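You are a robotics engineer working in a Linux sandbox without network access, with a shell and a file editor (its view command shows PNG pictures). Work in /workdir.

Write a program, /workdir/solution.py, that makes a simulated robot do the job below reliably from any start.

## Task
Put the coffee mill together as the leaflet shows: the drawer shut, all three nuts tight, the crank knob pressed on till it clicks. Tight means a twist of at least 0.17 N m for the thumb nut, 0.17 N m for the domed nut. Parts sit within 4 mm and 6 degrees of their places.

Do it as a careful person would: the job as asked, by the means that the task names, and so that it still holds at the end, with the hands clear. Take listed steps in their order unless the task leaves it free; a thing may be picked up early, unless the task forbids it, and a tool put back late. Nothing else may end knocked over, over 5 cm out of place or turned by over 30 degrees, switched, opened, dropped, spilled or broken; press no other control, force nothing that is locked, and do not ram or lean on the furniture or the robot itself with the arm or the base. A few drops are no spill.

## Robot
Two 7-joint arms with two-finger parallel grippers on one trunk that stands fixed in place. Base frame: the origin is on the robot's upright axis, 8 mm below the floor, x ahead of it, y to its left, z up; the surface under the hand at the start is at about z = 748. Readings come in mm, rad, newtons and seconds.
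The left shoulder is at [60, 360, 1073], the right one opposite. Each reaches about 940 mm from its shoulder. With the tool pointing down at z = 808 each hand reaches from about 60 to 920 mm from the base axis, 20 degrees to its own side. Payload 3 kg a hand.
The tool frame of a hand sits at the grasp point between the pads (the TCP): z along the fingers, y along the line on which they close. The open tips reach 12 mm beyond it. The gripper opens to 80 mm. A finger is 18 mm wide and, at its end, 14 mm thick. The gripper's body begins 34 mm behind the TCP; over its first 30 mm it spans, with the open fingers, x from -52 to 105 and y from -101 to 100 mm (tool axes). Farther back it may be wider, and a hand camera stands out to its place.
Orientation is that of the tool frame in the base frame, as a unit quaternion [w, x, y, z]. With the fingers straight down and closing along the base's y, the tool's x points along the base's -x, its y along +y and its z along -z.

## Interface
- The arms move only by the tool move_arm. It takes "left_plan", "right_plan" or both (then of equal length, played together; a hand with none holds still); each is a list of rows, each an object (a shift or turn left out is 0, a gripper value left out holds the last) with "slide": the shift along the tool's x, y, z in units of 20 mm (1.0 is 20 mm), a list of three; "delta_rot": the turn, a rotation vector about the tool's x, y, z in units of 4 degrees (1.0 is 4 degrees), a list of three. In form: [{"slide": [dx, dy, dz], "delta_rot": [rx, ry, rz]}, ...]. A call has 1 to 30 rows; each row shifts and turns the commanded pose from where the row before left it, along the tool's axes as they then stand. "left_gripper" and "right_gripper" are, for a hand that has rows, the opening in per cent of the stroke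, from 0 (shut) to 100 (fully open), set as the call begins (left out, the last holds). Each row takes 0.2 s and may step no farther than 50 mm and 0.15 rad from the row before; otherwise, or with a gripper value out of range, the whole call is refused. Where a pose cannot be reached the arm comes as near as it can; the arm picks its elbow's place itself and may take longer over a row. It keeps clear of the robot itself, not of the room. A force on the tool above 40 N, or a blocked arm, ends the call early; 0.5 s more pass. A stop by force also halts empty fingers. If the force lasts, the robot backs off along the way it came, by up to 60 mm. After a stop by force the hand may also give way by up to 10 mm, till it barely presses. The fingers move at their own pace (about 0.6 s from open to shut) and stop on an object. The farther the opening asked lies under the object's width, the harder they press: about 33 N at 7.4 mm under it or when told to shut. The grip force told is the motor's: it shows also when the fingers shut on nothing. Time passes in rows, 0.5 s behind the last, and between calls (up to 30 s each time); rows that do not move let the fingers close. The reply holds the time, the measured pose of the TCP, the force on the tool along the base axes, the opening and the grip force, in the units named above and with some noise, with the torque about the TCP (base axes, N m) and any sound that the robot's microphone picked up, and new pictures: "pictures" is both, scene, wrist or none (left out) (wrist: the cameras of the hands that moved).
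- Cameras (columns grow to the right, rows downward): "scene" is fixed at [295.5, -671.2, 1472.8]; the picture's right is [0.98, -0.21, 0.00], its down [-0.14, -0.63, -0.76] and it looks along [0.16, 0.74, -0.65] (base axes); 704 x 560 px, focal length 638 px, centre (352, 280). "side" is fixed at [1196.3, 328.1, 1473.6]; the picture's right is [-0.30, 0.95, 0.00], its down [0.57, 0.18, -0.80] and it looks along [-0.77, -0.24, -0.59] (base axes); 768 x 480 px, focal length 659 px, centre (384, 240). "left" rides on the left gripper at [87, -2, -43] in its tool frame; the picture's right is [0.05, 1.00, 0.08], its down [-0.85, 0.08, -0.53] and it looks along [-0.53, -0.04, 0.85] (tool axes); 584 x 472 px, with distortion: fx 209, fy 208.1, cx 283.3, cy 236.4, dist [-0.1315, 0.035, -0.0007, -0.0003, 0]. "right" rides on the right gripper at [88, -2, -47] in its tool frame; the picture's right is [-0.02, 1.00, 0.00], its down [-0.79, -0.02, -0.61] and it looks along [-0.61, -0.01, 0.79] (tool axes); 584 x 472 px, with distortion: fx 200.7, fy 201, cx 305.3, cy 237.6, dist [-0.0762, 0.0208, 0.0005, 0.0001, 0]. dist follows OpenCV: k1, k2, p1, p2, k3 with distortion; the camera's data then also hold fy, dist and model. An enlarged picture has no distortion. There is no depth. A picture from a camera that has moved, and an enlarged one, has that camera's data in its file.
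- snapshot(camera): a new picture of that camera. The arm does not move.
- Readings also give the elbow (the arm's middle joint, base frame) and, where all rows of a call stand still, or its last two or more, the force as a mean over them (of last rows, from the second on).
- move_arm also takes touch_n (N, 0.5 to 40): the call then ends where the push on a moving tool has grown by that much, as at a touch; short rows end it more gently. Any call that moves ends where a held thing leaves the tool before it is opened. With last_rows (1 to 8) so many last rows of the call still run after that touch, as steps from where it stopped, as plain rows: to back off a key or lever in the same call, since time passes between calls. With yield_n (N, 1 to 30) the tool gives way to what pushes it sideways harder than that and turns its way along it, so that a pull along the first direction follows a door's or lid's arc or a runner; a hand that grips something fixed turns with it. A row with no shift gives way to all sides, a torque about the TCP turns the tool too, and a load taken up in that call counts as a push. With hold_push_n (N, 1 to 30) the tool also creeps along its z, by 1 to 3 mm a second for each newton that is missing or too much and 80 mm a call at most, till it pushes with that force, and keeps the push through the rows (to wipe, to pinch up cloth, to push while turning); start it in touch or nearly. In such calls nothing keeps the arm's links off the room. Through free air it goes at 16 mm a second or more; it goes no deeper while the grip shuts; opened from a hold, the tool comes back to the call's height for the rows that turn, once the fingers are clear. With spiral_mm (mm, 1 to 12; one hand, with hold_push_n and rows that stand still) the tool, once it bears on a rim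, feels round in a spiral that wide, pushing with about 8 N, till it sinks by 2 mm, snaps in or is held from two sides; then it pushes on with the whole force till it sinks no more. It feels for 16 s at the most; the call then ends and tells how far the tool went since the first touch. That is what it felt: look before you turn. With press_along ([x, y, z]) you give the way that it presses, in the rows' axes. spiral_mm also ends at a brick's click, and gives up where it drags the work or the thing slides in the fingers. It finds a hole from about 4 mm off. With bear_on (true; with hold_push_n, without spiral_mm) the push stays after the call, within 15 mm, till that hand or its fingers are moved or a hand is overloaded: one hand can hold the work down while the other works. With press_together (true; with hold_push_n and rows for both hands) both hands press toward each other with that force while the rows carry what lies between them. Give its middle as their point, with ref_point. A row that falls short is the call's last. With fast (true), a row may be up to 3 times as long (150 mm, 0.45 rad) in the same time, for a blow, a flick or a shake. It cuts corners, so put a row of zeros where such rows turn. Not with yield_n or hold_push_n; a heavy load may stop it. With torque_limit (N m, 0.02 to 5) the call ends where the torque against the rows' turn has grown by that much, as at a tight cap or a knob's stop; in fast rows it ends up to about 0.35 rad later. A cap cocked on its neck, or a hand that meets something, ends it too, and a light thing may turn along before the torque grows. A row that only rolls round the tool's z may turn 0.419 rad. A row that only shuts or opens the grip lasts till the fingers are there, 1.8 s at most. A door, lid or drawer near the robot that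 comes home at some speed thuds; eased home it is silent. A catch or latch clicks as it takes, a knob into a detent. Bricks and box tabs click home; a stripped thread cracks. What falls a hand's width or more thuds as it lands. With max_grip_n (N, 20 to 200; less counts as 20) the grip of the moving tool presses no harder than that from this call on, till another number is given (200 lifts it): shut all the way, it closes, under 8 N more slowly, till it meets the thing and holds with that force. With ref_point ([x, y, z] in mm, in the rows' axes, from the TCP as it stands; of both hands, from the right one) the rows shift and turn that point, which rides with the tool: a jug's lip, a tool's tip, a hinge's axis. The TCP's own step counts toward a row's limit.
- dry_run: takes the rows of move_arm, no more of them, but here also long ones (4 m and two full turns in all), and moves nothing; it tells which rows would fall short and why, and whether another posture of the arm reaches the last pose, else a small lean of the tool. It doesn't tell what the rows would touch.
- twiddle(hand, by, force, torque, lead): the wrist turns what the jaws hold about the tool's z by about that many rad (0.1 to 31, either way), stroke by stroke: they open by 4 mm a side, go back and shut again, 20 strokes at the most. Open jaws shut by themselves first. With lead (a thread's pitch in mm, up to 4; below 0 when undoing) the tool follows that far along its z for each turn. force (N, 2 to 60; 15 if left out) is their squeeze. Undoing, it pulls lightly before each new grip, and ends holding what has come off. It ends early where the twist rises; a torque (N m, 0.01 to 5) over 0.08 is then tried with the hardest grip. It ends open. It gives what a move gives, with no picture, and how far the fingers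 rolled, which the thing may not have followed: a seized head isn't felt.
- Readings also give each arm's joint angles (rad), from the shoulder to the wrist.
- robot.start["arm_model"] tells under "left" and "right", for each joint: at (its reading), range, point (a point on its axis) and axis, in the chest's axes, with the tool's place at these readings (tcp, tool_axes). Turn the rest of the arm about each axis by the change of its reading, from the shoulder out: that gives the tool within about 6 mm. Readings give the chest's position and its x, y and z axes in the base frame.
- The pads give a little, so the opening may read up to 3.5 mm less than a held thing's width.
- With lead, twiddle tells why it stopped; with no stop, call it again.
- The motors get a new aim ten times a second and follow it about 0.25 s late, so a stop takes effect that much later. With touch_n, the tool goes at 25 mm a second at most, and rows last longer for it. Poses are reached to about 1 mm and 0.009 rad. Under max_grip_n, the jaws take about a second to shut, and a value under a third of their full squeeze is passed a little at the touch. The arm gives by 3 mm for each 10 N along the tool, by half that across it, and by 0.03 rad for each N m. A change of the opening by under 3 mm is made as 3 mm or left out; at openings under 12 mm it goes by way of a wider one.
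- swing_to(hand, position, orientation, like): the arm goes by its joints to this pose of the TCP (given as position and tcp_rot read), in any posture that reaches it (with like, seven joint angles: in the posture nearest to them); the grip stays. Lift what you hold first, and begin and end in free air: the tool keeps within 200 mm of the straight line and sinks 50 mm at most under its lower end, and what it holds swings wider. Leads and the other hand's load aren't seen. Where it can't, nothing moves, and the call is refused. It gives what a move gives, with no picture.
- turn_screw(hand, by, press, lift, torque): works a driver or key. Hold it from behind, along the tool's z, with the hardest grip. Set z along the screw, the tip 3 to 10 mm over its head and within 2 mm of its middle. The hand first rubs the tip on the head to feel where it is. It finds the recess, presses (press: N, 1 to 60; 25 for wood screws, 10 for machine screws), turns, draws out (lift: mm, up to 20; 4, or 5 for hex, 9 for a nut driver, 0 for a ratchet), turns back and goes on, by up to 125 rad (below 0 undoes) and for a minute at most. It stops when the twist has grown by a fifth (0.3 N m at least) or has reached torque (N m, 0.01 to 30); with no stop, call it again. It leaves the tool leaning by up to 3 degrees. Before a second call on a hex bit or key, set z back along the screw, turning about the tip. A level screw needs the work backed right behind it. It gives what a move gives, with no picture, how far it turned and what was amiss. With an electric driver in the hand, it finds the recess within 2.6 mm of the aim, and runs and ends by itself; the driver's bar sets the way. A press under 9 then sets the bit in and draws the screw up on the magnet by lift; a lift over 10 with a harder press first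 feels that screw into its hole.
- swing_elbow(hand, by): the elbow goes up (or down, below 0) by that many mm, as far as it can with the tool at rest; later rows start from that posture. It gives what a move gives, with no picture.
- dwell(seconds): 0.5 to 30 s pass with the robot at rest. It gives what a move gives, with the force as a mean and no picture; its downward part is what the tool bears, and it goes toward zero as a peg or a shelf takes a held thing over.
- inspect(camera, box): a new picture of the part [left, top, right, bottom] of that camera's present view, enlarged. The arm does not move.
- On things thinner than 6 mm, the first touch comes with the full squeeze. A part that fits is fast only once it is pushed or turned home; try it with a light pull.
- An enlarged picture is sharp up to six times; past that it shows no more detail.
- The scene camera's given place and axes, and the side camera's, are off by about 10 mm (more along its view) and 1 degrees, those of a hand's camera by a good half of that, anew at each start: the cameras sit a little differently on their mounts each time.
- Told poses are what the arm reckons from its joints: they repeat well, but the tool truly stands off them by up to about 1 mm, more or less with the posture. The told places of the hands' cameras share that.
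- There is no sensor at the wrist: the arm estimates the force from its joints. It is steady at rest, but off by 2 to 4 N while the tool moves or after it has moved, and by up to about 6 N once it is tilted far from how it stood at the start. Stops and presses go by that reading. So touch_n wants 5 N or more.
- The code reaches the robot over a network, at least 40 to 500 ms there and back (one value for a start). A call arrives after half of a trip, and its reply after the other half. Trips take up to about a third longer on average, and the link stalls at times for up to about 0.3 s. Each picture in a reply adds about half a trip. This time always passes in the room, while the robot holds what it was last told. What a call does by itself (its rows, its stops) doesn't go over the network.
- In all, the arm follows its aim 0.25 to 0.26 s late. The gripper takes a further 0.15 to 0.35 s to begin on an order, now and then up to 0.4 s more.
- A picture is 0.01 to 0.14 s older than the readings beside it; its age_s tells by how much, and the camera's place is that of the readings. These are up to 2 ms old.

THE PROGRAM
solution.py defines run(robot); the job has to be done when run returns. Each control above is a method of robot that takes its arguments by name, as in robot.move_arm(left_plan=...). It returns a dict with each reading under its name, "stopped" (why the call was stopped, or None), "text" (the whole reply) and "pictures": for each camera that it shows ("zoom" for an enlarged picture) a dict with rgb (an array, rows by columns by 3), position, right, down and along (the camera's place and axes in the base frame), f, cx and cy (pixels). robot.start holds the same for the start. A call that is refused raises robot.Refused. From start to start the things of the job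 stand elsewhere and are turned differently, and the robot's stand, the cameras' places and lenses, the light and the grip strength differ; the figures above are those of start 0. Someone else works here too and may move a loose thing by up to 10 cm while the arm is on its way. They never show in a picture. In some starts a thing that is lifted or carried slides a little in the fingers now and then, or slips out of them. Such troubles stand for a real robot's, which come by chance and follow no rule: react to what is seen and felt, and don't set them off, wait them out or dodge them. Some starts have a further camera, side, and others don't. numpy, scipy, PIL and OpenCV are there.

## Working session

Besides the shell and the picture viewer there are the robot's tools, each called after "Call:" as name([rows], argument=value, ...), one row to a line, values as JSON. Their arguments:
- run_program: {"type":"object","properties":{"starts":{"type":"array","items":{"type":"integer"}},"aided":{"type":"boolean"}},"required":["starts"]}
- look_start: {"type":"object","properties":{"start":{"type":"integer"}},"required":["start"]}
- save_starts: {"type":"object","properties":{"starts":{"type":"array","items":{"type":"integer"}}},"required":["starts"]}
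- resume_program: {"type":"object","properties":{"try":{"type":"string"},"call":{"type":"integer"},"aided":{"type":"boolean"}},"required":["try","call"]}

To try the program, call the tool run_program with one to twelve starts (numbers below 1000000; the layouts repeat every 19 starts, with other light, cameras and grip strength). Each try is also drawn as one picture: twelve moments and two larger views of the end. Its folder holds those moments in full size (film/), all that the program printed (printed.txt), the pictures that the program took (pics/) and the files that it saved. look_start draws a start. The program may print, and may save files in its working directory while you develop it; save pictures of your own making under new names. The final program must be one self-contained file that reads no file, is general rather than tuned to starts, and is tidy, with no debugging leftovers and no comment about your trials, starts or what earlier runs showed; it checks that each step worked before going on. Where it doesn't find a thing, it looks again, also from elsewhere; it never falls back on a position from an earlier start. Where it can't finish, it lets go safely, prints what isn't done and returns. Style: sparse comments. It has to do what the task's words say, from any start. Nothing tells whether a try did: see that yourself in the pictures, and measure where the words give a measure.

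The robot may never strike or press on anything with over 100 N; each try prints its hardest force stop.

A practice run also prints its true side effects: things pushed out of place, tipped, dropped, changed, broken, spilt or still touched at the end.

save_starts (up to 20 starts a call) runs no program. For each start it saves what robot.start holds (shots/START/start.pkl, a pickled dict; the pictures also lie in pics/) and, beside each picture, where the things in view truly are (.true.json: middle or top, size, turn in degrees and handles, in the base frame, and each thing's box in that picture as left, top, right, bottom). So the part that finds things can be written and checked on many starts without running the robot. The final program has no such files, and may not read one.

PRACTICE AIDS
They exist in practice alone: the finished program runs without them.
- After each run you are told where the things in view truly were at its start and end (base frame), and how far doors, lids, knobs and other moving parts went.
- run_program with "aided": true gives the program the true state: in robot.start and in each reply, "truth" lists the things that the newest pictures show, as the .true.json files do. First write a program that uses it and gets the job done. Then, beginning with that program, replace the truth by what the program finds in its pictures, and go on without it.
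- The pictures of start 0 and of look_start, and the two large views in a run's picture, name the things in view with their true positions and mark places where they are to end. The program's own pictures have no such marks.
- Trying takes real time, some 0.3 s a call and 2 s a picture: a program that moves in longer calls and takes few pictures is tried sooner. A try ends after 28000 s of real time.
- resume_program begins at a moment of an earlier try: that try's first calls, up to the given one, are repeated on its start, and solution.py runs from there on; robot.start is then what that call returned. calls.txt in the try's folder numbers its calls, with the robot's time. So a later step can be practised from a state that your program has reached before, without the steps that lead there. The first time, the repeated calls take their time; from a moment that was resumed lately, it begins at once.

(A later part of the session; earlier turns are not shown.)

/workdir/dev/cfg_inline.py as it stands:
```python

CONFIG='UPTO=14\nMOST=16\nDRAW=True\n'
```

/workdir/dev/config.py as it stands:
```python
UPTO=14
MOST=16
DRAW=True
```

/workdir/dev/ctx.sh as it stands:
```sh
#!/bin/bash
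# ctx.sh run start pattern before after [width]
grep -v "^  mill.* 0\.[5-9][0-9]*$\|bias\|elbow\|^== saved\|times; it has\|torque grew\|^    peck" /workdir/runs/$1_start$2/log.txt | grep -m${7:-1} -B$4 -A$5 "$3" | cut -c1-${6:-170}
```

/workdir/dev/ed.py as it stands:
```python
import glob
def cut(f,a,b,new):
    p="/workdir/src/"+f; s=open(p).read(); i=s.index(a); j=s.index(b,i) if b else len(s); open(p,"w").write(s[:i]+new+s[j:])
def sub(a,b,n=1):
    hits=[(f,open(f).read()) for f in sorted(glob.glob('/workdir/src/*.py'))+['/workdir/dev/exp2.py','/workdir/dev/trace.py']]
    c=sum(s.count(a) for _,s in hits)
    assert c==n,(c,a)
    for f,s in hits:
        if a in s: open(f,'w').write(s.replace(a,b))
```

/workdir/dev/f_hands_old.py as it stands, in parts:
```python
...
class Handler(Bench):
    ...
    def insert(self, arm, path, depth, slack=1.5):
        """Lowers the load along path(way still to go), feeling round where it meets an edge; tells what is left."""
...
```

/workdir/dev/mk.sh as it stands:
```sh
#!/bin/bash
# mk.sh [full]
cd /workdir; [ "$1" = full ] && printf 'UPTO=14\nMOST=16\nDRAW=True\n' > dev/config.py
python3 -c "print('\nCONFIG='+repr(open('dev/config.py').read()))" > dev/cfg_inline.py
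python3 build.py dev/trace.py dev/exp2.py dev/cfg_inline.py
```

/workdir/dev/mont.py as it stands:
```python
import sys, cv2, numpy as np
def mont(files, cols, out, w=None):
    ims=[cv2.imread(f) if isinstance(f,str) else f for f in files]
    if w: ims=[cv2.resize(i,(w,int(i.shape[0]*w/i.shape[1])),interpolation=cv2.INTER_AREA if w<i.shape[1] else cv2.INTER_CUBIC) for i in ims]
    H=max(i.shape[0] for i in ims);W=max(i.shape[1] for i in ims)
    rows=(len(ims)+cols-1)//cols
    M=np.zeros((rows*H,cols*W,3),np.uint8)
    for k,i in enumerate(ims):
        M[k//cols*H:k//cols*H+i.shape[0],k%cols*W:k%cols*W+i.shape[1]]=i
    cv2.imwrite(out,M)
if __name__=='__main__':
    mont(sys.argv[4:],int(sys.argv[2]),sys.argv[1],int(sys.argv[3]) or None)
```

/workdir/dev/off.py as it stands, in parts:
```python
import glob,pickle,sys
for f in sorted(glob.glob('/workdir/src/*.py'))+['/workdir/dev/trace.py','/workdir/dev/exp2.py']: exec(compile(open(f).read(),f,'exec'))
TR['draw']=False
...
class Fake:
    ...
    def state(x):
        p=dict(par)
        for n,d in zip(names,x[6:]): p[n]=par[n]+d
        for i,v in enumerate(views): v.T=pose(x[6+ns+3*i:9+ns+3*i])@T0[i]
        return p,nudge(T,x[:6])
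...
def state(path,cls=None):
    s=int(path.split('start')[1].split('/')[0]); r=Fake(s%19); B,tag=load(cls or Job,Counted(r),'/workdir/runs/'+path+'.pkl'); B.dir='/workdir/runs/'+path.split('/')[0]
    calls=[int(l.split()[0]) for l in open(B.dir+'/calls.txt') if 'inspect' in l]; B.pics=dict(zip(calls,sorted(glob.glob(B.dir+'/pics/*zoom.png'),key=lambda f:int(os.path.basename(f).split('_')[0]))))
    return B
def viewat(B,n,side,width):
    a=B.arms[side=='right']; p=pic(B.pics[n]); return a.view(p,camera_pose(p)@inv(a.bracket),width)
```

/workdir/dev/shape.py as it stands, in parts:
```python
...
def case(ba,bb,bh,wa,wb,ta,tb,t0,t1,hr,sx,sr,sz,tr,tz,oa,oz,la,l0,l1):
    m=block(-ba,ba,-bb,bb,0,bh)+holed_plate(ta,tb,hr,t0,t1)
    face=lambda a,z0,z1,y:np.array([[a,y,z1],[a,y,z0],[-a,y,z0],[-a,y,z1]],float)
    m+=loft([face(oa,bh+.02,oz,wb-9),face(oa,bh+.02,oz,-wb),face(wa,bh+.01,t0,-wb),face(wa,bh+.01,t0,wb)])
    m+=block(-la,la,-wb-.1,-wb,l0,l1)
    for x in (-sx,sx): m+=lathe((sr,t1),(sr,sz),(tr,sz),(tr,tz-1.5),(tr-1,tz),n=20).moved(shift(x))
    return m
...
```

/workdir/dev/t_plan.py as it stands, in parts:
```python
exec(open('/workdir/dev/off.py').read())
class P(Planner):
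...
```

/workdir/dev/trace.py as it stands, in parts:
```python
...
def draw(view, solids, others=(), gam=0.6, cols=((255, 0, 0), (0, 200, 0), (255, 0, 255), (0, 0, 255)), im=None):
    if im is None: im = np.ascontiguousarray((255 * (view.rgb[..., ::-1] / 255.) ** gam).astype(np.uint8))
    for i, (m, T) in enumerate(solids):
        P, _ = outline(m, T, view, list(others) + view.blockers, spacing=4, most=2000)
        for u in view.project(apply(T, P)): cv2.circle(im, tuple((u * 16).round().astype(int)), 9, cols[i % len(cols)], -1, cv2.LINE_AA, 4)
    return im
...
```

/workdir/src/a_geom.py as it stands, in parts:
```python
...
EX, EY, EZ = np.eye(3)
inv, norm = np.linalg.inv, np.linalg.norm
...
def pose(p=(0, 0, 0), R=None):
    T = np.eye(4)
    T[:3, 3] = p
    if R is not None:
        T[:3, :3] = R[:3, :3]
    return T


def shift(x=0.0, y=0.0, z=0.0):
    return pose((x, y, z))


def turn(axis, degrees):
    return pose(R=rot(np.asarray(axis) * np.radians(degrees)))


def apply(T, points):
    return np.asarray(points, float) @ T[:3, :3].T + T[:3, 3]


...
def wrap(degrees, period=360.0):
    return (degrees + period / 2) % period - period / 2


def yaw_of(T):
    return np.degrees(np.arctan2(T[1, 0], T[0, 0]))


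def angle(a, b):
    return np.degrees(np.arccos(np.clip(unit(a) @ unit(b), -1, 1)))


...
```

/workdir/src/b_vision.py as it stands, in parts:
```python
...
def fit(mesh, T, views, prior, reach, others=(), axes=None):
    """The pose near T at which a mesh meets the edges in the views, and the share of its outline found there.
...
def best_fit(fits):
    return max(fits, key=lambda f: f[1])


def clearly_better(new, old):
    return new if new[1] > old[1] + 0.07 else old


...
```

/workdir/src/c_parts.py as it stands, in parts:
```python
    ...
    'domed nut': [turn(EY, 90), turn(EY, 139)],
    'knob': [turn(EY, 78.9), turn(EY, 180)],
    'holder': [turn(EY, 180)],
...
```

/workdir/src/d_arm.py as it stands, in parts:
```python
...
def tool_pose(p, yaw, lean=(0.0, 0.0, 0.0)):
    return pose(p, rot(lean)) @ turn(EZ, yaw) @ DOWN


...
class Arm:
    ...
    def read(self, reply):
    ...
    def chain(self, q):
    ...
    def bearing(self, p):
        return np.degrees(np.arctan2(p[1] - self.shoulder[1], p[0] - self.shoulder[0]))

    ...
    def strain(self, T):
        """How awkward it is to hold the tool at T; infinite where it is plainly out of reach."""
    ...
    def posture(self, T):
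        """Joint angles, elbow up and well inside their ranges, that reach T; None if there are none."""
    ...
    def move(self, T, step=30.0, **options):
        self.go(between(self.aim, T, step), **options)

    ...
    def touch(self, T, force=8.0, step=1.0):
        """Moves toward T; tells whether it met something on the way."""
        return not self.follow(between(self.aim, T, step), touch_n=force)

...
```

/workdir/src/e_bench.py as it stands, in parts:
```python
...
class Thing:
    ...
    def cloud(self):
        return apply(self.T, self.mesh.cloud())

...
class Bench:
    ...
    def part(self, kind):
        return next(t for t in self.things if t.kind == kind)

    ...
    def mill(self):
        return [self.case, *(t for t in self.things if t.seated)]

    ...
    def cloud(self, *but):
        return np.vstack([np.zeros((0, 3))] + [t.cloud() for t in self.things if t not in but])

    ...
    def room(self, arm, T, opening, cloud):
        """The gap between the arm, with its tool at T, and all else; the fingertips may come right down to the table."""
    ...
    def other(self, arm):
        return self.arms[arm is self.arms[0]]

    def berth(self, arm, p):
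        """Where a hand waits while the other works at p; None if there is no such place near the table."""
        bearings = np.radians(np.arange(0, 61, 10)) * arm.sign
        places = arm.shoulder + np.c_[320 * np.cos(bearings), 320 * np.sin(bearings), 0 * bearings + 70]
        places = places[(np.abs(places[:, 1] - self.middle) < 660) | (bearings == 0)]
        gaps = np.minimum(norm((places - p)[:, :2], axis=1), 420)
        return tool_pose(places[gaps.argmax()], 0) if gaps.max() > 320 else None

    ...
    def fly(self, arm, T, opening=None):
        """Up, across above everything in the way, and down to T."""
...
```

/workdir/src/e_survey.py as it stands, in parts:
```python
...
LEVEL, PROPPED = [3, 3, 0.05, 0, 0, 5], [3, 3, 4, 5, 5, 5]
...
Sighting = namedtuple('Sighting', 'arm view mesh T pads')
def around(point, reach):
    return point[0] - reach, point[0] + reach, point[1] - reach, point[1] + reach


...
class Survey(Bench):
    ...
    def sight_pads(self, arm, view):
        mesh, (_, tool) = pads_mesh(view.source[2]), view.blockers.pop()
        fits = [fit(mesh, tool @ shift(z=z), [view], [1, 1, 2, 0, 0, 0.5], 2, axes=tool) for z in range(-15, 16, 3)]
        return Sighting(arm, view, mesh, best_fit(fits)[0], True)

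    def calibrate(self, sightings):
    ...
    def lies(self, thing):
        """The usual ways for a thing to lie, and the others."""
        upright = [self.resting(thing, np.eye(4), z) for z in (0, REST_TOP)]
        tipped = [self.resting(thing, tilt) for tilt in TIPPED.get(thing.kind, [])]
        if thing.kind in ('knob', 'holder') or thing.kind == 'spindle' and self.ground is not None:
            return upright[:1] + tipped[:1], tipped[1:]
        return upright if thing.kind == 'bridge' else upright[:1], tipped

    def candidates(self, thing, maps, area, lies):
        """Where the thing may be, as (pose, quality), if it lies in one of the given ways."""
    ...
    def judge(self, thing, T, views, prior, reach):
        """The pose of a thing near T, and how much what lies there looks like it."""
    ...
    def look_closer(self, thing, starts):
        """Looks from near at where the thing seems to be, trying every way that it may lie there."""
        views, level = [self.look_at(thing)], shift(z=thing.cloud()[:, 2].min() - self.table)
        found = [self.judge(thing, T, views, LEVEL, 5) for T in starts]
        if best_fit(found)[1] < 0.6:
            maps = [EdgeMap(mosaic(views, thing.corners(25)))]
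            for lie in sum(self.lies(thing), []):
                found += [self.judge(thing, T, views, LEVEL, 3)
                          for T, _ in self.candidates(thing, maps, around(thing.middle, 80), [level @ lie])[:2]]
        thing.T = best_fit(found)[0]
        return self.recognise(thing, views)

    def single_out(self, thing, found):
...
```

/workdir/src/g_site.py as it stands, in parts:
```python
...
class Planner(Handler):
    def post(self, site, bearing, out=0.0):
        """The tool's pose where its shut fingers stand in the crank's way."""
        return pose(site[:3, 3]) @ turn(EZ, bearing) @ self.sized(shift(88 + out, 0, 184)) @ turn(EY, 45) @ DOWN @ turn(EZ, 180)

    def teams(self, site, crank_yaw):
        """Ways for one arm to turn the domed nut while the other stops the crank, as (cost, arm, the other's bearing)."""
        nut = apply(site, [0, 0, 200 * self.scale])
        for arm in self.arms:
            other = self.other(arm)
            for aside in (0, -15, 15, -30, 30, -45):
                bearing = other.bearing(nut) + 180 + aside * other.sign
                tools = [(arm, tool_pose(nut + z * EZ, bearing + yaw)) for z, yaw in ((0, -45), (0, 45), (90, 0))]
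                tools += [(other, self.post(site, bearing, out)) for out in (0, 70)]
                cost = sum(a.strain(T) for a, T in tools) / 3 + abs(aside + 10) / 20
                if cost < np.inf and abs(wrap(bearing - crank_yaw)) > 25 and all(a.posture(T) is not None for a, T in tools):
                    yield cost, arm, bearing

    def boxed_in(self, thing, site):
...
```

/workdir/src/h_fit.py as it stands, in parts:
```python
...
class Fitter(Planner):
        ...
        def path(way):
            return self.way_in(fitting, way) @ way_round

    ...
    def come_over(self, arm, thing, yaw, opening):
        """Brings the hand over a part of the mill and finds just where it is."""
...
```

```bash
cd /workdir && cat > /tmp/t1.py <<'EOF'
import sys,re; sys.path.insert(0,'/workdir/dev')
exec(open('/workdir/dev/off.py').read())
def segd(P,Q):
    a=np.vstack([np.linspace(p,q,12) for p,q in zip(P,P[1:])]); b=np.vstack([np.linspace(p,q,12) for p,q in zip(Q,Q[1:])])
    D=norm(a[:,None]-b[None],axis=2); i,j=np.unravel_index(D.argmin(),D.shape); return round(D.min()),i//12,j//12
def skel(a,T):
    q=a.posture(T)
    if q is None: return None
    at,piv,ax=a.chain(q); return [piv[3],piv[5],piv[6],apply(T,[0,0,-100])]
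for d in sorted(glob.glob('runs/046_start*'))+['runs/043_start79']:
    log=open(d+'/log.txt').read()
    ms=re.findall(r'== saved (\d+) \(2, \d+\)',log)
    for m in ms:
        B=state(d[5:]+'/state_'+m); site=B.case.T; nut=apply(site,[0,0,200*B.scale])
        out=[]
        for cost,arm,b in sorted(B.teams(site,yaw_of(B.part('crank').T)),key=lambda t:t[0])[:5]:
            o=B.other(arm); aside=round(wrap(b-o.bearing(nut)-180)*o.sign)
            out.append((arm.side[0],aside,round(float(cost),2),segd(skel(arm,tool_pose(nut,b+40)),skel(o,B.post(site,b)))))
        print(d[-6:],m,nut[:2].round(),str(out).replace('np.int64','').replace('(','').replace(')',';'))
EOF
python3 /tmp/t1.py
```

```text
art100 683 [538.  79.] ['l', -15, 4.3, 169, 2;, 2;;;, 'l', -30, 4.88, 169, 2;, 1;;;, 'r', -30, 5.26, 169, 2;, 2;;;, 'l', -45, 5.55, 169, 2;, 1;;;, 'r', -45, 5.58, 169, 2;, 2;;;]
art101 639 [654.  77.] ['l', -15, 4.43, 169, 1;, 2;;;, 'l', -30, 4.97, 169, 1;, 2;;;, 'r', -15, 5.01, 169, 1;, 1;;;, 'r', -30, 5.53, 169, 1;, 1;;;, 'l', -45, 5.61, 169, 1;, 2;;;]
art101 679 [654.  77.] ['r', -15, 5.01, 169, 1;, 1;;;, 'r', -30, 5.54, 169, 1;, 1;;;, 'r', -45, 6.17, 169, 1;, 1;;;]
art102 612 [661.  68.] ['l', -15, 4.45, 165, 2;, 2;;;, 'l', -30, 4.99, 165, 2;, 2;;;, 'r', -15, 4.99, 165, 1;, 1;;;, 'r', -30, 5.52, 165, 1;, 2;;;, 'r', -45, 6.16, 165, 2;, 2;;;]
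art103 678 [633.  53.] ['l', -15, 4.39, 166, 1;, 2;;;, 'r', -15, 4.55, 166, 1;, 1;;;, 'l', -30, 4.95, 166, 1;, 2;;;, 'r', -30, 5.09, 166, 2;, 1;;;, 'l', -45, 5.59, 166, 2;, 2;;;]
art104 732 [642. -17.] ['r', -15, 4.43, 167, 2;, 1;;;, 'r', -30, 4.98, 167, 2;, 2;;;, 'r', -45, 5.63, 167, 2;, 2;;;]
art105 578 [611. 308.] ['l', 0, 5.21, 162, 1;, 2;;;, 'l', 15, 6.66, 158, 1;, 2;;;]
art106 605 [609. 128.] ['l', -15, 4.37, 169, 1;, 2;;;, 'l', -30, 4.94, 169, 1;, 2;;;, 'r', -15, 5.28, 169, 1;, 1;;;, 'r', -30, 5.53, 169, 2;, 2;;;, 'l', -45, 5.59, 169, 1;, 2;;;]
tart95 639 [538. 129.] ['l', -15, 4.28, 165, 2;, 1;;;, 'l', -30, 4.88, 165, 2;, 2;;;, 'r', -45, 5.67, 166, 2;, 2;;;]
tart96 687 [613. 126.] ['r', -15, 5.12, 162, 1;, 1;;;, 'r', -30, 5.51, 163, 2;, 2;;;, 'r', -45, 6.12, 163, 2;, 1;;;]
tart97 658 [588. 285.] ['l', -15, 4.47, 168, 1;, 2;;;, 'l', -30, 5.0, 168, 1;, 2;;;, 'l', 0, 5.11, 167, 1;, 2;;;, 'l', -45, 5.63, 168, 2;, 2;;;]
tart98 738 [479. 366.] ['l', -15, 4.47, 164, 2;, 1;;;, 'l', -30, 5.0, 164, 2;, 2;;;, 'l', 0, 5.11, 164, 1;, 1;;;, 'l', -45, 5.65, 164, 2;, 1;;;]
tart99 715 [641. 318.] ['l', -15, 4.59, 169, 1;, 2;;;, 'l', 0, 5.29, 167, 1;, 2;;;]
tart79 697 [480. 367.] ['l', -15, 4.48, 164, 1;, 1;;;, 'l', -30, 5.0, 164, 2;, 2;;;, 'l', 0, 5.11, 164, 1;, 1;;;, 'l', -45, 5.65, 164, 2;, 1;;;]
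```

```bash
cd /workdir && cat > /tmp/e.py <<'EOF'
import sys; sys.path.insert(0,'/workdir/dev')
from ed import *
sub("'knob': [turn(EY, 78.9), turn(EY, 180)],","'knob': [turn(EY, tilt) for tilt in (78.9, 99, 125, 180)],")
sub("""        fits = [fit(mesh, tool @ shift(z=z), [view], [1, 1, 2, 0, 0, 0.5], 2, axes=tool) for z in range(-15, 16, 3)]
        return Sighting(arm, view, mesh, best_fit(fits)[0], True)
""","""        T = tool
        for moves in ([(0, 0, z) for z in range(-15, 16, 3)], np.mgrid[-2.5:3:2.5, -2:3:2, -3:4:3].reshape(3, -1).T):
            T = best_fit(fit(mesh, T @ pose(move), [view], [1, 1, 2, 0, 0, 0.5], 2, axes=tool) for move in moves)[0]
        return Sighting(arm, view, mesh, T, True)
""")
EOF
cp -r src /tmp/src_046; python3 /tmp/e.py; grep -n "calib" runs/046_start103/log.txt | cut -c1-420; grep -n "inspect" runs/046_start103/calls.txt | sed -n 36,48p
printf "EXEC=1\nDRAW=False\nRES='046_start101/state_639'\n" > dev/config.py
cat > dev/steps.py <<'EOF'
nut=B.part('domed nut'); arm=B.arms[0]; other=B.arms[1]
p=apply(B.case.T,[0,0,200*B.scale])
for aside in (-15,-30,-45,0):
    yaw=other.bearing(p)+180+aside*other.sign
    B.come_over(arm,nut,yaw,40)
    B.fly(other, shift(z=30) @ B.post(B.case.T, yaw, 80), 0)
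    other.move(B.post(B.case.T, yaw, 30), 12); other.move(B.post(B.case.T, yaw), 6)
    above=arm.aim
    print('## aside',aside,'post q',other.q,'nominal',other.posture(other.T),other.elbow)
    for sw in (40,-40):
        try:
            arm.move(tool_pose(above[:3,3],yaw+sw))
            arm.touch(tool_pose(apply(nut.T,[0,0,15]),yaw+sw),10,3)
        except Trouble as e: print(e)
        print('## sw',sw,arm.q,arm.stopped)
        if aside in(-15,-30) and sw>0:
            for c in ('scene','side'):
                try: cv2.imwrite(f'snap_{aside}_{c}.png',robot.snapshot(camera=c)['pictures'][c]['rgb'][...,::-1])
                except Exception as e: print(e)
        arm.move(pose(above[:3,3],arm.aim))
    arm.move(above)
    other.move(B.post(B.case.T, yaw, 30), 6); other.move(shift(z=30) @ B.post(B.case.T, yaw, 80), 12); B.fly(other, B.berth(other, nut.middle))
EOF
dev/mk.sh
```

```text
10:calib 1.4264996647405626 [ 0.58 -4.3  -8.   -0.3   0.12 -0.32 -0.03 -0.7  -0.03  0.    0.  ] [-1.5   0.89 -7.88 -0.67  0.36 -0.81  0.03  0.7   0.04  0.    0.  ] [0.67 0.66 0.71 0.69 0.72 0.71 0.7  0.72]
11:calib 1.5212155723096068 [ 0.62 -5.47 -6.36 -0.27  0.02 -0.16  0.28 -0.96  0.05  0.59  0.42] [-1.03 -0.33 -6.53 -0.69  0.17 -0.35 -0.28  0.96 -0.05 -0.87  0.6 ] [0.67 0.65 0.7  0.69 0.71 0.71 0.7  0.71 0.53 0.56 0.59 0.   0.35 0.44]
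13:!! TROUBLE t=71 n=63 survey>measure_up>calibrate 
23:calib 1.655324404335749 [ 0.47 -4.31 -7.98 -0.28  0.17 -0.36 -0.02 -0.54 -0.05  0.    0.  ] [-1.31  1.23 -7.8  -0.58  0.35 -0.88  0.01  0.54  0.05  0.    0.  ] [0.67 0.66 0.73 0.7  0.72 0.69 0.71 0.71]
24:calib 1.430595247117477 [ 1.13 -5.36 -6.02 -0.25 -0.06 -0.22  0.2  -0.93 -0.09  0.66  0.82] [-0.07  0.48 -5.81 -0.51  0.03 -0.45 -0.2   0.93  0.09 -0.12  1.25] [0.68 0.66 0.72 0.7  0.72 0.69 0.71 0.71 0.56 0.56 0.59 0.55 0.5  0.58]
53:53 62.5 s inspect
54:54 62.8 s inspect
55:55 63.1 s inspect
56:56 63.6 s inspect
57:57 64.5 s inspect
59:59 67.2 s inspect
60:60 68.0 s inspect
61:61 68.6 s inspect
63:63 71.2 s inspect
70:70 81.4 s inspect
71:71 81.7 s inspect
72:72 82.1 s inspect
73:73 82.5 s inspect
2596 lines
```

Call:
resume_program(try="046_start101", call=639)

```text
start 101: the program ran to its end; ended at 1280 s after 75 calls; force stops 0; side effects: none; picture: runs/047_start101/film.png
truly, at the start (base frame, mm): mill case middle [712.0, 102.0, 817.0], turned 135.0 degrees; grounds drawer middle [402.0, 289.0, 757.0], turned -70.0 degrees; burr ring middle [465.0, 106.0, 750.0], turned -66.0 degrees; burr spindle middle [562.0, 164.0, 806.0], turned 44.0 degrees; bean hopper middle [439.0, 489.0, 757.0], turned 162.0 degrees; bridge bar middle [604.0, -101.0, 751.0], turned -62.0 degrees; half lid middle [453.0, -297.0, 745.0], turned -71.0 degrees; half lid middle [659.0, -322.0, 745.0], turned -120.0 degrees; spacer sleeve middle [730.0, -106.0, 740.0], turned 41.0 degrees; setting ring middle [516.0, 46.0, 737.0], turned 119.0 degrees; crank arm middle [504.0, 7.0, 751.0], turned -109.0 degrees; thumb nut middle [844.0, -130.0, 740.0], turned 33.0 degrees; thumb nut middle [532.0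, 257.0, 740.0], turned 77.0 degrees; domed nut middle [825.0, -35.0, 743.0], turned 143.0 degrees; crank knob middle [403.0, -35.0, 747.0], turned 128.0 degrees; parts rest middle [579.0, -114.0, 740.0], turned -62.0 degrees
truly, at the end (base frame, mm): mill case middle [654.0, 78.0, 817.0], turned 31.0 degrees; grounds drawer middle [666.0, 59.0, 769.0], turned 31.0 degrees; burr ring middle [654.0, 77.0, 827.0], turned -140.0 degrees; burr spindle middle [654.0, 78.0, 862.0], turned 30.0 degrees; bean hopper middle [654.0, 77.0, 857.0], turned 147.0 degrees; bridge bar middle [654.0, 78.0, 886.0], turned -149.0 degrees; half lid middle [637.0, 104.0, 888.0], turned 31.0 degrees; half lid middle [671.0, 50.0, 888.0], turned -149.0 degrees; spacer sleeve middle [654.0, 78.0, 896.0], turned 68.0 degrees; setting ring middle [654.0, 78.0, 908.0], turned 29.0 degrees; crank arm middle [692.0, 99.0, 922.0], turned 30.0 degrees; thumb nut middle [706.0, 110.0, 896.0], turned -143.0 degrees; thumb nut middle [601.0, 46.0, 896.0], turned 173.0 degrees; domed nut middle [654.0, 78.0, 939.0], turned -164.0 degrees; crank knob middle [403.0, -35.0, 747.0], turned 128.0 degrees; parts rest middle [579.0, -114.0, 740.0], turned -62.0 degrees
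```

```bash
cd /workdir && grep "^##\|stopped\|FAILED\|elbow" runs/047_start101/log.txt | cut -c1-260; ls runs/047_start101
```

```text
  elbow right -122 -121 [ 0.17  0.17  0.47  2.28  1.91  0.13 -2.15] (np.float64(0.9831700823521552), np.float64(0.3798641943952171))
## aside -15 post q [ 0.06  0.53  0.68  1.91  2.07 -0.09 -2.46] nominal [ 0.33  0.44  0.38  1.98  1.91  0.04 -2.18] [ 271. -295. 1314.]
   > 1169.5 left stopped in row 4 (left hand): the arm was blocked (arm near the other arm); the commanded pose is now the measured one
## sw 40 [ 0.2   0.45  0.28  1.74 -0.14  0.98 -1.02] stopped in row 4 (left hand): the arm was blocked (arm near the other arm); the commanded pose is now the measured one
## sw -40 [ 0.02  0.51  0.48  1.75 -0.28  0.94 -2.33] None
  elbow right -182 -72 [-0.32 -0.8   0.25  2.57  0.18  1.36 -0.19] (np.float64(1.0340639551832105), np.float64(0.19847820387380008))
  elbow right -184 -185 [ 0.22  0.19  0.25  2.26  1.45  0.43 -2.  ] (np.float64(0.31760547462082717), np.float64(0.25472438916751866))
## aside -30 post q [ 0.3   0.42  0.29  2.03  1.45  0.32 -1.96] nominal [ 0.48  0.41  0.09  2.03  1.51  0.38 -1.97] [ 244.1 -278.  1329.9]
## sw 40 [ 0.09  0.49  0.4   1.76 -0.24  0.93 -0.7 ] None
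## sw -40 [-0.08  0.55  0.6   1.75 -0.37  0.96 -2.01] None
  elbow right -189 -189 [ 0.1   0.31  0.23  2.09  1.13  0.69 -1.99] (np.float64(1.019174725871752), np.float64(0.2145826967359733))
## aside -45 post q [ 0.21  0.48  0.28  1.94  1.13  0.56 -1.92] nominal [ 0.41  0.46  0.06  1.93  1.23  0.63 -1.96] [ 266. -293. 1317.]
## sw 40 [ 0.13  0.48  0.35  1.76 -0.19  0.93 -0.47] None
## sw -40 [-0.07  0.54  0.58  1.75 -0.35  0.95 -1.76] None
FAILED t=1280 n=714 Traceback (most recent call last):
    raise Trouble(f'the {self.side} arm stopped: {self.stopped or "out of reach"}')
<run_path>.Trouble: the right arm stopped: out of reach
calls.txt
film
film.png
log.txt
pics
printed.txt
snap_-15_scene.png
snap_-15_side.png
snap_-30_scene.png
snap_-30_side.png
solution.py
```

```bash
cd /workdir && python3 -c "
import cv2,numpy as np
r=[np.hstack([cv2.resize(cv2.imread(f'runs/047_start101/snap_{a}_{c}.png'),(w,480)) for c,w in (('scene',603),('side',768))]) for a in (-15,-30)]
cv2.imwrite('v/a.png',np.vstack(r))"
```

```text
(no output)
```

View /workdir/v/a.png

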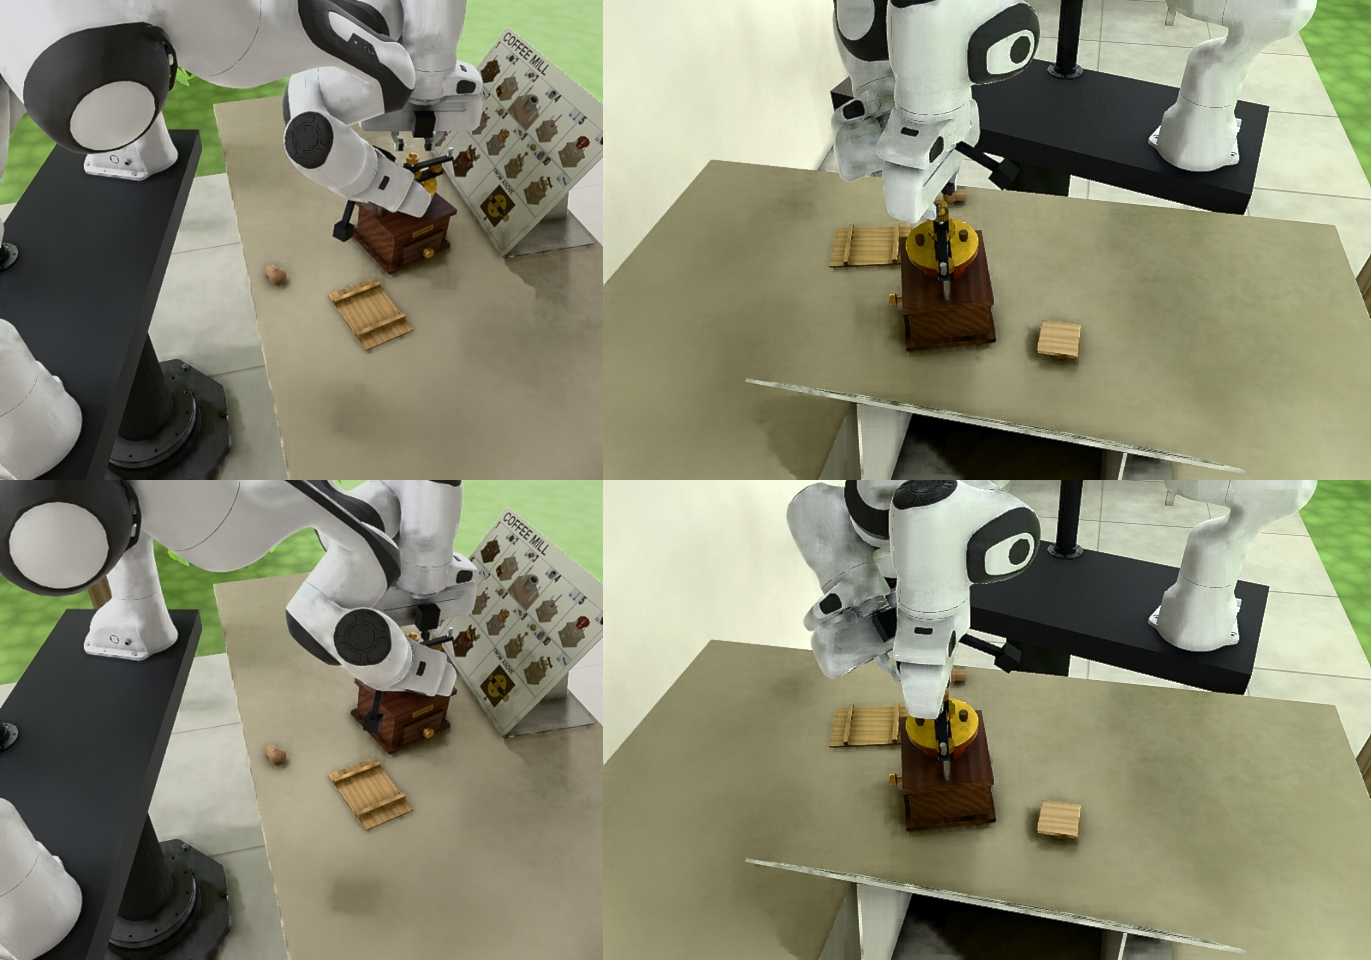

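```bash
cd /workdir && cat > /tmp/e.py <<'EOF'
import sys; sys.path.insert(0,'/workdir/dev')
from ed import *
sub("for aside in (0, -15, 15, -30, 30, -45):","for aside in np.arange(-45, 31, 7.5):")
sub("""                cost = sum(a.strain(T) for a, T in tools) / 3 + abs(aside + 10) / 20
                if cost < np.inf and abs(wrap(bearing - crank_yaw)) > 25 and all(a.posture(T) is not None for a, T in tools):
                    yield cost, arm, bearing
""","""                cost = sum(a.strain(T) for a, T in tools) / 3 + abs(aside + 25) / 20
                if cost < np.inf and abs(wrap(bearing - crank_yaw)) > 25 and all(a.posture(T) is not None for a, T in tools):
                    folded_wrist = max(abs(other.posture(self.post(site, bearing))[4]) - 1.4, 0)
                    yield cost + 4 * folded_wrist, arm, bearing
""")
EOF
python3 /tmp/e.py
cat > /tmp/t1.py <<'EOF'
import sys,re; sys.path.insert(0,'/workdir/dev')
exec(open('/workdir/dev/off.py').read())
for d in sorted(glob.glob('runs/046_start*'))+sorted(glob.glob('runs/043_start*')):
    log=open(d+'/log.txt').read()
    ms=re.findall(r'== saved (\d+) \(2, \d+\)',log)
    for m in ms:
        B=state(d[5:]+'/state_'+m); site=B.case.T; nut=apply(site,[0,0,200*B.scale])
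        out=[]
        for cost,arm,b in sorted(B.teams(site,yaw_of(B.part('crank').T)),key=lambda t:t[0])[:5]:
            o=B.other(arm); aside=round(wrap(b-o.bearing(nut)-180)*o.sign)
            out.append(f"{arm.side[0]} {aside} {cost:.2f} q5 {o.posture(B.post(site,b))[4]:.2f} {o.posture(B.post(site,b,80)) is not None and 1};")
        print(d[-6:],m,nut[:2].round(),*out)
EOF
python3 /tmp/t1.py
```

```text
art100 683 [538.  79.] l -45 4.80 q5 1.35 1; l -38 4.86 q5 1.50 1; r -45 4.91 q5 1.42 1; l -30 5.24 q5 1.68 1; r -38 5.32 q5 1.59 1;
art101 639 [654.  77.] l -38 4.53 q5 1.36 1; l -30 4.64 q5 1.50 1; l -45 4.86 q5 1.24 1; l -22 5.25 q5 1.67 1; r -45 5.42 q5 1.35 1;
art101 679 [654.  77.] r -45 5.42 q5 1.35 1; r -38 5.48 q5 1.50 1; r -30 5.87 q5 1.67 1; r -22 6.68 q5 1.88 1; r -15 8.38 q5 2.18 1;
art102 612 [661.  68.] l -30 4.69 q5 1.51 1; l -22 5.32 q5 1.68 1; r -45 5.41 q5 1.35 1; r -38 5.47 q5 1.50 1; r -30 5.85 q5 1.67 1;
art103 678 [633.  53.] l -38 4.64 q5 1.43 1; l -45 4.84 q5 1.29 1; l -30 4.97 q5 1.59 1; r -45 4.98 q5 1.37 1; r -38 5.14 q5 1.52 1;
art104 732 [642. -17.] r -38 4.58 q5 1.41 1; r -30 4.88 q5 1.56 1; r -45 4.88 q5 1.27 1; r -22 5.56 q5 1.74 1; r -15 7.01 q5 1.98 1;
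art105 578 [611. 308.] l 0 5.96 q5 -0.00 1; l 8 6.64 q5 -0.27 1; l 15 7.41 q5 -1.04 False;
art106 605 [609. 128.] l -38 4.50 q5 1.35 1; l -30 4.57 q5 1.49 1; l -45 4.84 q5 1.23 1; l -22 5.16 q5 1.66 1; r -45 5.36 q5 1.39 1;
tart95 639 [538. 129.] l -30 4.93 q5 1.60 1; r -45 4.99 q5 1.42 1; r -38 5.50 q5 1.58 1; l -22 5.62 q5 1.79 1; l -15 7.15 q5 2.05 1;
tart96 687 [613. 126.] r -45 5.41 q5 1.41 1; r -38 5.74 q5 1.57 1; r -30 6.21 q5 1.76 1; r -22 7.13 q5 1.98 1; r -15 8.87 q5 2.27 1;
tart97 658 [588. 285.] l -22 4.22 q5 1.29 1; l -30 4.25 q5 1.22 1; l -38 4.55 q5 1.14 1; l -15 4.72 q5 1.26 1; l -45 4.88 q5 1.06 1;
tart98 738 [479. 366.] l -23 4.22 q5 1.27 1; l -30 4.25 q5 1.21 1; l -38 4.56 q5 1.13 1; l -15 4.72 q5 1.21 1; l -45 4.90 q5 1.05 1;
tart99 715 [641. 318.] l -15 4.84 q5 0.90 1; l -8 5.41 q5 0.51 1; l 0 6.04 q5 -0.00 1; l 8 6.74 q5 -0.51 1;
tart79 697 [480. 367.] l -22 4.22 q5 1.27 1; l -30 4.25 q5 1.21 1; l -38 4.56 q5 1.13 1; l -15 4.73 q5 1.21 1; l -45 4.90 q5 1.05 1;
tart83 628 [690.  72.] l -30 4.48 q5 1.44 1; l -38 4.62 q5 1.31 1; l -22 5.03 q5 1.58 1; r -38 6.19 q5 1.45 1; l -15 6.19 q5 1.75 1;
tart84 638 [633.  47.] l -38 4.66 q5 1.44 1; l -45 4.85 q5 1.30 1; r -45 4.96 q5 1.36 1; l -30 5.00 q5 1.60 1; r -38 5.11 q5 1.52 1;
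tart85 689 [640. -15.] r -38 4.59 q5 1.41 1; r -45 4.88 q5 1.28 1; r -30 4.90 q5 1.57 1; l -45 4.92 q5 1.30 1; r -22 5.59 q5 1.75 1;
tart87 720 [630. 139.] l -30 4.36 q5 1.44 1; l -38 4.52 q5 1.31 1; l -45 4.85 q5 1.20 1; l -22 4.91 q5 1.58 1; r -45 6.06 q5 1.38 1;
tart91 716 [538. 221.] l -22 5.01 q5 1.62 1; r -45 6.21 q5 1.47 1; l -15 6.31 q5 1.83 1;
tart93 604 [485.  61.] l -45 4.79 q5 1.37 1; r -45 4.88 q5 1.39 1; l -38 4.93 q5 1.52 1; l -30 5.36 q5 1.70 1; r -38 5.44 q5 1.55 1;
```

```bash
cd /workdir && cat > /tmp/t1.py <<'EOF'
import sys,re; sys.path.insert(0,'/workdir/dev')
exec(open('/workdir/dev/off.py').read())
for d in sorted(glob.glob('runs/046_start*'))+sorted(glob.glob('runs/043_start*'))+sorted(glob.glob('runs/03*_start*')):
    if not os.path.exists(d+'/log.txt'): continue
    log=open(d+'/log.txt').read()
    ms=re.findall(r'== saved (\d+) \(2, \d+\)',log)
    for m in ms[:1]:
        try: B=state(d[5:]+'/state_'+m)
        except Exception as e: continue
        site=B.case.T; nut=apply(site,[0,0,200*B.scale]); cloud=B.cloud(*B.mill())
        out=[]
        for cost,arm,b in sorted(B.teams(site,yaw_of(B.part('crank').T)),key=lambda t:t[0])[:3]:
            o=B.other(arm); aside=round(wrap(b-o.bearing(nut)-180)*o.sign)
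            out.append(f"{arm.side[0]} {aside} {[round(B.room(o,B.post(site,b,k),0,cloud)) for k in (0,30,80)]} {round(B.room(o,B.post(site,b),0,B.cloud(B.part('crank'))))};")
        print(d[5:],m,nut[:2].round(),*out)
EOF
python3 /tmp/t1.py
```

```text
046_start100 683 [538.  79.] l -45 [30, 30, 30] 30; l -38 [30, 30, 30] 25; r -45 [30, 30, 30] 30;
046_start101 639 [654.  77.] l -38 [30, 30, 30] 30; l -30 [30, 30, 30] 30; l -45 [30, 30, 30] 30;
046_start102 612 [661.  68.] l -30 [30, 30, 30] 27; l -22 [30, 30, 30] 30; r -45 [30, 30, 30] 14;
046_start103 678 [633.  53.] l -38 [30, 30, 30] 30; l -45 [30, 30, 30] 30; l -30 [30, 30, 30] 30;
046_start104 732 [642. -17.] r -38 [30, 30, 30] 30; r -30 [30, 30, 30] 30; r -45 [30, 30, 30] 30;
046_start105 578 [611. 308.] l 0 [30, 30, 30] 25; l 8 [30, 30, 30] 30; l 15 [30, 30, 30] 30;
046_start106 605 [609. 128.] l -38 [30, 30, 30] 30; l -30 [30, 30, 30] 30; l -45 [30, 30, 30] 24;
046_start95 639 [538. 129.] l -30 [30, 30, 30] 25; r -45 [30, 30, 30] 15; r -38 [30, 30, 30] 16;
046_start96 687 [613. 126.] r -45 [30, 30, 30] 20; r -38 [30, 30, 30] 25; r -30 [30, 30, 30] 30;
046_start97 658 [588. 285.] l -22 [30, 30, 30] 30; l -30 [30, 30, 30] 30; l -38 [30, 30, 30] 30;
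046_start98 738 [479. 366.] l -23 [30, 30, 30] 30; l -30 [30, 30, 30] 30; l -38 [30, 30, 30] 30;
046_start99 715 [641. 318.] l -15 [30, 30, 30] 25; l -8 [30, 30, 30] 30; l 0 [30, 30, 30] 30;
043_start79 697 [480. 367.] l -22 [30, 30, 30] 30; l -30 [30, 30, 30] 30; l -38 [30, 30, 30] 30;
043_start83 628 [690.  72.] l -30 [30, 30, 30] 29; l -38 [30, 30, 30] 24; l -22 [30, 30, 30] 30;
043_start84 638 [633.  47.] l -38 [30, 30, 30] 30; l -45 [30, 30, 30] 30; r -45 [30, 30, 30] 28;
043_start85 689 [640. -15.] r -38 [30, 30, 30] 30; r -45 [30, 30, 30] 30; r -30 [30, 30, 30] 30;
043_start87 720 [630. 139.] l -30 [30, 30, 30] 30; l -38 [30, 30, 30] 30; l -45 [30, 30, 30] 25;
043_start91 716 [538. 221.] l -22 [30, 30, 30] 21; r -45 [30, 30, 30] 17; l -15 [30, 30, 30] 26;
043_start93 604 [485.  61.] l -45 [30, 30, 30] 30; r -45 [30, 30, 30] 30; l -38 [30, 30, 30] 30;
030_start1 629 [612. 125.] r -45 [30, 30, 30] 21; r -38 [30, 30, 30] 26; r -30 [30, 30, 30] 30;
030_start10 593 [613. 307.] l -8 [30, 30, 30] 20; l 0 [30, 30, 30] 25; l 8 [30, 30, 30] 30;
034_start31 636 [551. 185.] r -45 [30, 30, 30] 20; r -38 [30, 30, 30] 24; l -15 [30, 30, 30] 24;
034_start44 710 [653.  80.] l -38 [30, 30, 30] 30; l -30 [30, 30, 30] 30; l -45 [30, 30, 30] 30;
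035_start32 814 [666. 338.] l -22 [30, 30, 30] 30; l -30 [30, 30, 30] 30; l -15 [30, 30, 30] 30;
035_start33 757 [635. 126.] l -30 [30, 30, 30] 24; l -37 [30, 30, 30] 20; l -45 [30, 30, 30] 18;
036_start22 144 [482. 371.] l -23 [30, 30, 30] 30; l -30 [30, 30, 30] 30; l -38 [30, 30, 30] 30;
036_start23 142 [643. 319.] l -22 [30, 30, 30] 29; l -30 [30, 30, 30] 26; l -38 [30, 30, 30] 25;
036_start34 143 [535. 220.] l -30 [30, 30, 30] 25; l -38 [30, 30, 30] 23; l -22 [30, 30, 30] 29;
036_start36 126 [484.  61.] r -45 [30, 30, 30] 30; r -38 [30, 30, 30] 30;
036_start41 141 [480. 367.] l -23 [30, 30, 30] 30; l -30 [30, 30, 30] 30; l -38 [30, 30, 30] 30;
036_start45 153 [657.  67.] l -38 [30, 30, 30] 30; l -30 [30, 30, 30] 30; l -45 [30, 30, 30] 29;
036_start47 140 [638. -15.] r -38 [30, 30, 30] 30; l -38 [30, 30, 30] 30; r -45 [30, 30, 30] 30;
039_start38 801 [539. 129.] l -30 [30, 30, 30] 24; r -45 [30, 30, 30] 15; r -38 [30, 30, 30] 16;
039_start39 658 [611. 126.] r -45 [30, 30, 30] 21; r -38 [30, 30, 30] 26; r -30 [30, 30, 30] 30;
039_start40 625 [587. 281.] l -22 [30, 30, 30] 30; l -30 [30, 30, 30] 30; l -38 [30, 30, 30] 30;
039_start42 1004 [641. 318.] l -15 [30, 30, 30] 25; l -8 [30, 30, 30] 30; l 0 [30, 30, 30] 30;
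039_start43 594 [558. 120.] l -38 [30, 30, 30] 30; l -45 [30, 30, 30] 30; l -30 [30, 30, 30] 30;
039_start46 754 [636.  67.] l -38 [30, 30, 30] 30; l -45 [30, 30, 30] 30; l -30 [30, 30, 30] 30;
039_start48 591 [612. 308.] l 0 [30, 30, 30] 25; l 8 [30, 30, 30] 30; l 15 [30, 30, 30] 30;
```

```bash
cd /workdir && dev/ctx.sh 046 99 "n=850" 3 60 200; sed -n 850,900p runs/046_start99/calls.txt | grep inspect | awk '{printf "%s ",$1}'
```

```text
  width 30.1 30.5 37.0 z 0.0
   > 1598.1 left stopped in row 4 (left hand): the held thing left the tool; the commanded pose is now the measured one
the left arm stopped: stopped in row 4 (left hand): the held thing left the tool; the commanded pose is now the measured one; trying again
!! TROUBLE t=1598 n=850 fit_part>mount>put_on>line_up>travel>fly>go 
 find knob [([399.0, -106.0], 0.53), ([404.0, -69.0], 0.4), ([404.0, -69.0], 0.33)]
  see knob [402.33 -85.31 760.76] yaw -98.8 tilt 78.9 0.41 0.0
carry knob to [ 440.36 -104.    760.76] yaw -0.0 tilt 78.9
take knob right 1.0 lean 0 open 14 t=1618 n=864
  see knob [401.97 -83.56 760.76] yaw 80.6 tilt 78.9 0.27 0.0
the knob is not where it was; trying again
!! TROUBLE t=1621 n=866 fit_part>mount>put_on>fetch>carry>take 
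 find knob [([399.0, -105.0], 0.52), ([410.0, -72.0], 0.44), ([427.0, -100.0], 0.41)]
  see knob [401.24 -85.24 760.82] yaw -97.2 tilt 78.9 0.39 0.0
carry knob to [ 440.36 -104.    760.76] yaw -0.0 tilt 78.9
take knob right 1.0 lean 0 open 14 t=1636 n=879
  see knob [402.51 -84.12 760.82] yaw 78.7 tilt 78.9 0.26 0.0
the knob is not where it was; trying again
!! TROUBLE t=1640 n=881 fit_part>mount>put_on>fetch>carry>take 
 find knob [([399.0, -105.0], 0.54), ([410.0, -72.0], 0.46), ([400.0, -101.0], 0.39)]
  see knob [401.16 -85.42 760.81] yaw -97.2 tilt 78.9 0.38 0.0
carry knob to [ 440.36 -104.    760.76] yaw -0.0 tilt 78.9
take knob right 1.0 lean 0 open 14 t=1655 n=894
  see knob [402.56 -83.85 760.81] yaw 78.7 tilt 78.9 0.28 0.0
the knob is not where it was; trying again
!! TROUBLE t=1658 n=896 fit_part>mount>put_on>fetch>carry>take 
 find knob [([399.0, -105.0], 0.53), ([410.0, -71.0], 0.41), ([392.0, -93.0], 0.39)]
  see knob [401.24 -85.71 760.8 ] yaw -97.1 tilt 78.9 0.4 0.0
carry knob to [ 440.36 -104.    760.76] yaw -0.0 tilt 78.9
take knob right 1.0 lean 0 open 14 t=1674 n=909
  see knob [402.56 -83.98 760.8 ] yaw 79.5 tilt 78.9 0.27 0.0
the knob is not where it was; trying again
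!! TROUBLE t=1677 n=911 fit_part>mount>put_on>fetch>carry>take 
 find knob [([399.0, -105.0], 0.54), ([410.0, -72.0], 0.44), ([401.0, -96.0], 0.4)]
  see knob [ 399.09 -105.83  768.75] yaw -77.5 tilt 98.6 0.61 0.0
carry knob to [ 408.   -100.36  760.76] yaw 90.0 tilt 78.9
take knob right 3.8 lean 20 open 14 t=1692 n=924
  see knob [ 398.99 -105.71  768.76] yaw -77.5 tilt 98.6 0.62 0.0
  see knob [ 398.74 -105.92  768.75] yaw -77.9 tilt 98.6 0.58 0.0
  width 30.1 30.5 37.1 z -2.4
  inhand [ 0.07  0.18 -0.19] yaw 0.1 tilt 0.4 0.6 30.1 vs grip [ 0.18 -0.48 -0.34] yaw 0.5 tilt 0.6
  set down [ 0.96 -0.32 -0.42] yaw 0.2 tilt 0.4
take knob right 5.6 lean 37 open 14 t=1720 n=942
  see knob [ 408.45 -101.9   760.76] yaw 91.6 tilt 78.9 0.67 0.0
  see knob [ 408.47 -101.98  760.76] yaw 91.6 tilt 78.9 0.64 0.0
  width 30.1 30.5 37.2 z 0.2
  inhand [ 0.17 -1.72 -0.47] yaw 3.5 tilt 3.7 0.64 29.9 vs grip [-0.32 -0.29  0.42] yaw -4.6 tilt 1.6
  mill [ 0.36 -0.07 -0.07] yaw -1.2 tilt 0.0 0.44
  host [  0.58   0.77 179.08] yaw 1.0 tilt 0.1 [  0.82   0.73 319.08] [(-87, 0.47), (-93, 0.16), (-87, 0.41), (-96, 0.15), (-80, 0.14), (-73, 0.13)] 
  inhand [ 0.87 -0.31  0.06] yaw 1.1 tilt 1.4 0.69 29.9 vs grip [-0.66  0.05  0.75] yaw -6.3 tilt 1.0
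  down to 0.08 [-0.14 -0.41] [-0.8 -1.3  6.1] t=1757 n=965
  host [  0.03   0.58 179.14] yaw 0.3 tilt 0.1 [  0.27   0.54 319.14] [(-87, 0.62), (-87, 0.62), (-87, 0.62), (-92, 0.32), (-84, 0.43), (-73, 0.28)] 
  over knob [ 88.61   1.99 187.76] yaw 150.3 tilt 1.7 [0.71, 0.71, 0.71, 0.29, 0.12, 0.2] 
 mounted knob [0.44 1.22 1.74] t=1763 n=971
  come over [ 88.85   1.22 188.55] yaw 150.3 tilt 0.2 0.67
  pressed 14 [ 0.52 -0.87  0.21] [-0.1  0.9  0.9]
   > 1789.8 left heard: snap
  pressed 22 [ 0.82 -1.17 -0.79] [0.8 0.6 2.4]
  host [  0.01   0.44 179.04] yaw 0.4 tilt 0.1 [  0.25   0.4  319.04] [(-87, 0.7), (-87, 0.7), (-86, 0.7), (-95, 0.24), (-76, 0.17), (-76, 0.16)] 
  over knob [ 89.     1.01 187.97] yaw 149.4 tilt 0.1 [0.68, 0.68] 
  crank [ -0.17   0.52 179.  ] yaw 0.4 tilt 0.1 0.69    
DONE t=1800 n=991
856 857 858 859 860 861 864 866 872 873 874 875 876 877 879 881 887 888 889 890 891 892 894 896 
```

```bash
cd /workdir && cat > /tmp/e.py <<'EOF'
import sys; sys.path.insert(0,'/workdir/dev')
from ed import *
sub("""                          for T, _ in self.candidates(thing, maps, around(thing.middle, 80), [level @ lie])[:2]]
        thing.T = best_fit(found)[0]
""","""                          for T, _ in self.candidates(thing, maps, around(thing.middle, 80), [level @ lie])[:2]]
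        found.sort(key=lambda f: -f[1])
        thing.T = clearly_better(best_fit(self.judge(thing, T, views, PROPPED, 4) for T, _ in found[:4]), found[0])[0]
""")
EOF
python3 /tmp/e.py
cat > /tmp/t1.py <<'EOF'
import sys,re; sys.path.insert(0,'/workdir/dev')
exec(open('/workdir/dev/off.py').read())
B=state('046_start99/state_850'); k=B.part('knob')
for a in B.arms: a.load=None
os.system("sed -n 851,912p runs/046_start99/calls.txt | awk '{printf \"%s:%s \",$1,$4}'"); print()
ims=[]
for n in (864,879,894,909):
  for side in ('left','right'):
    v=viewat(B,n,side,80); T=v.source[1]
    if angle(-T[:3,2],EZ)<1.5: break
  B.look_at=lambda t: v
  k.T=shift(401,-95)@turn(EZ,80)@B.lies(k)[0][1]
  t=time.time(); print(n,side,B.look_closer(k,[k.T]),time.time()-t,k.cloud()[:,2].min()-B.table)
  ims.append(np.ascontiguousarray(draw(v,[k.solid])[::-1,::-1]))
mont(ims,2,'/workdir/v/a.png',520)
EOF
python3 /tmp/t1.py
```

```text
851:move_arm 852:move_arm 853:move_arm 854:move_arm 855:move_arm 856:inspect 857:inspect 858:inspect 859:inspect 860:inspect 861:inspect 862:move_arm 863:move_arm 864:inspect 865:move_arm 866:inspect 867:move_arm 868:move_arm 869:move_arm 870:move_arm 871:move_arm 872:inspect 873:inspect 874:inspect 875:inspect 876:inspect 877:inspect 878:move_arm 879:inspect 880:move_arm 881:inspect 882:move_arm 883:move_arm 884:move_arm 885:move_arm 886:move_arm 887:inspect 888:inspect 889:inspect 890:inspect 891:inspect 892:inspect 893:move_arm 894:inspect 895:move_arm 896:inspect 897:move_arm 898:move_arm 899:move_arm 900:move_arm 901:move_arm 902:inspect 903:inspect 904:inspect 905:inspect 906:inspect 907:inspect 908:move_arm 909:inspect 910:move_arm 911:inspect 912:move_arm 
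  see knob [ 398.94 -106.77  770.92] yaw -97.8 tilt 99.0 0.6 0.0
864 right True 0.9642269611358643 -0.2343757940850537
  see knob [ 398.77 -106.78  770.91] yaw -97.8 tilt 99.0 0.59 0.0
879 right True 1.039062738418579 -0.24764695981843943
  see knob [ 398.66 -106.9   770.92] yaw -97.8 tilt 99.0 0.6 0.0
894 right True 0.9440140724182129 -0.23478404243110162
  see knob [ 398.78 -106.98  770.93] yaw -97.7 tilt 99.0 0.6 0.0
909 right True 1.022812843322754 -0.22818571815173527
```

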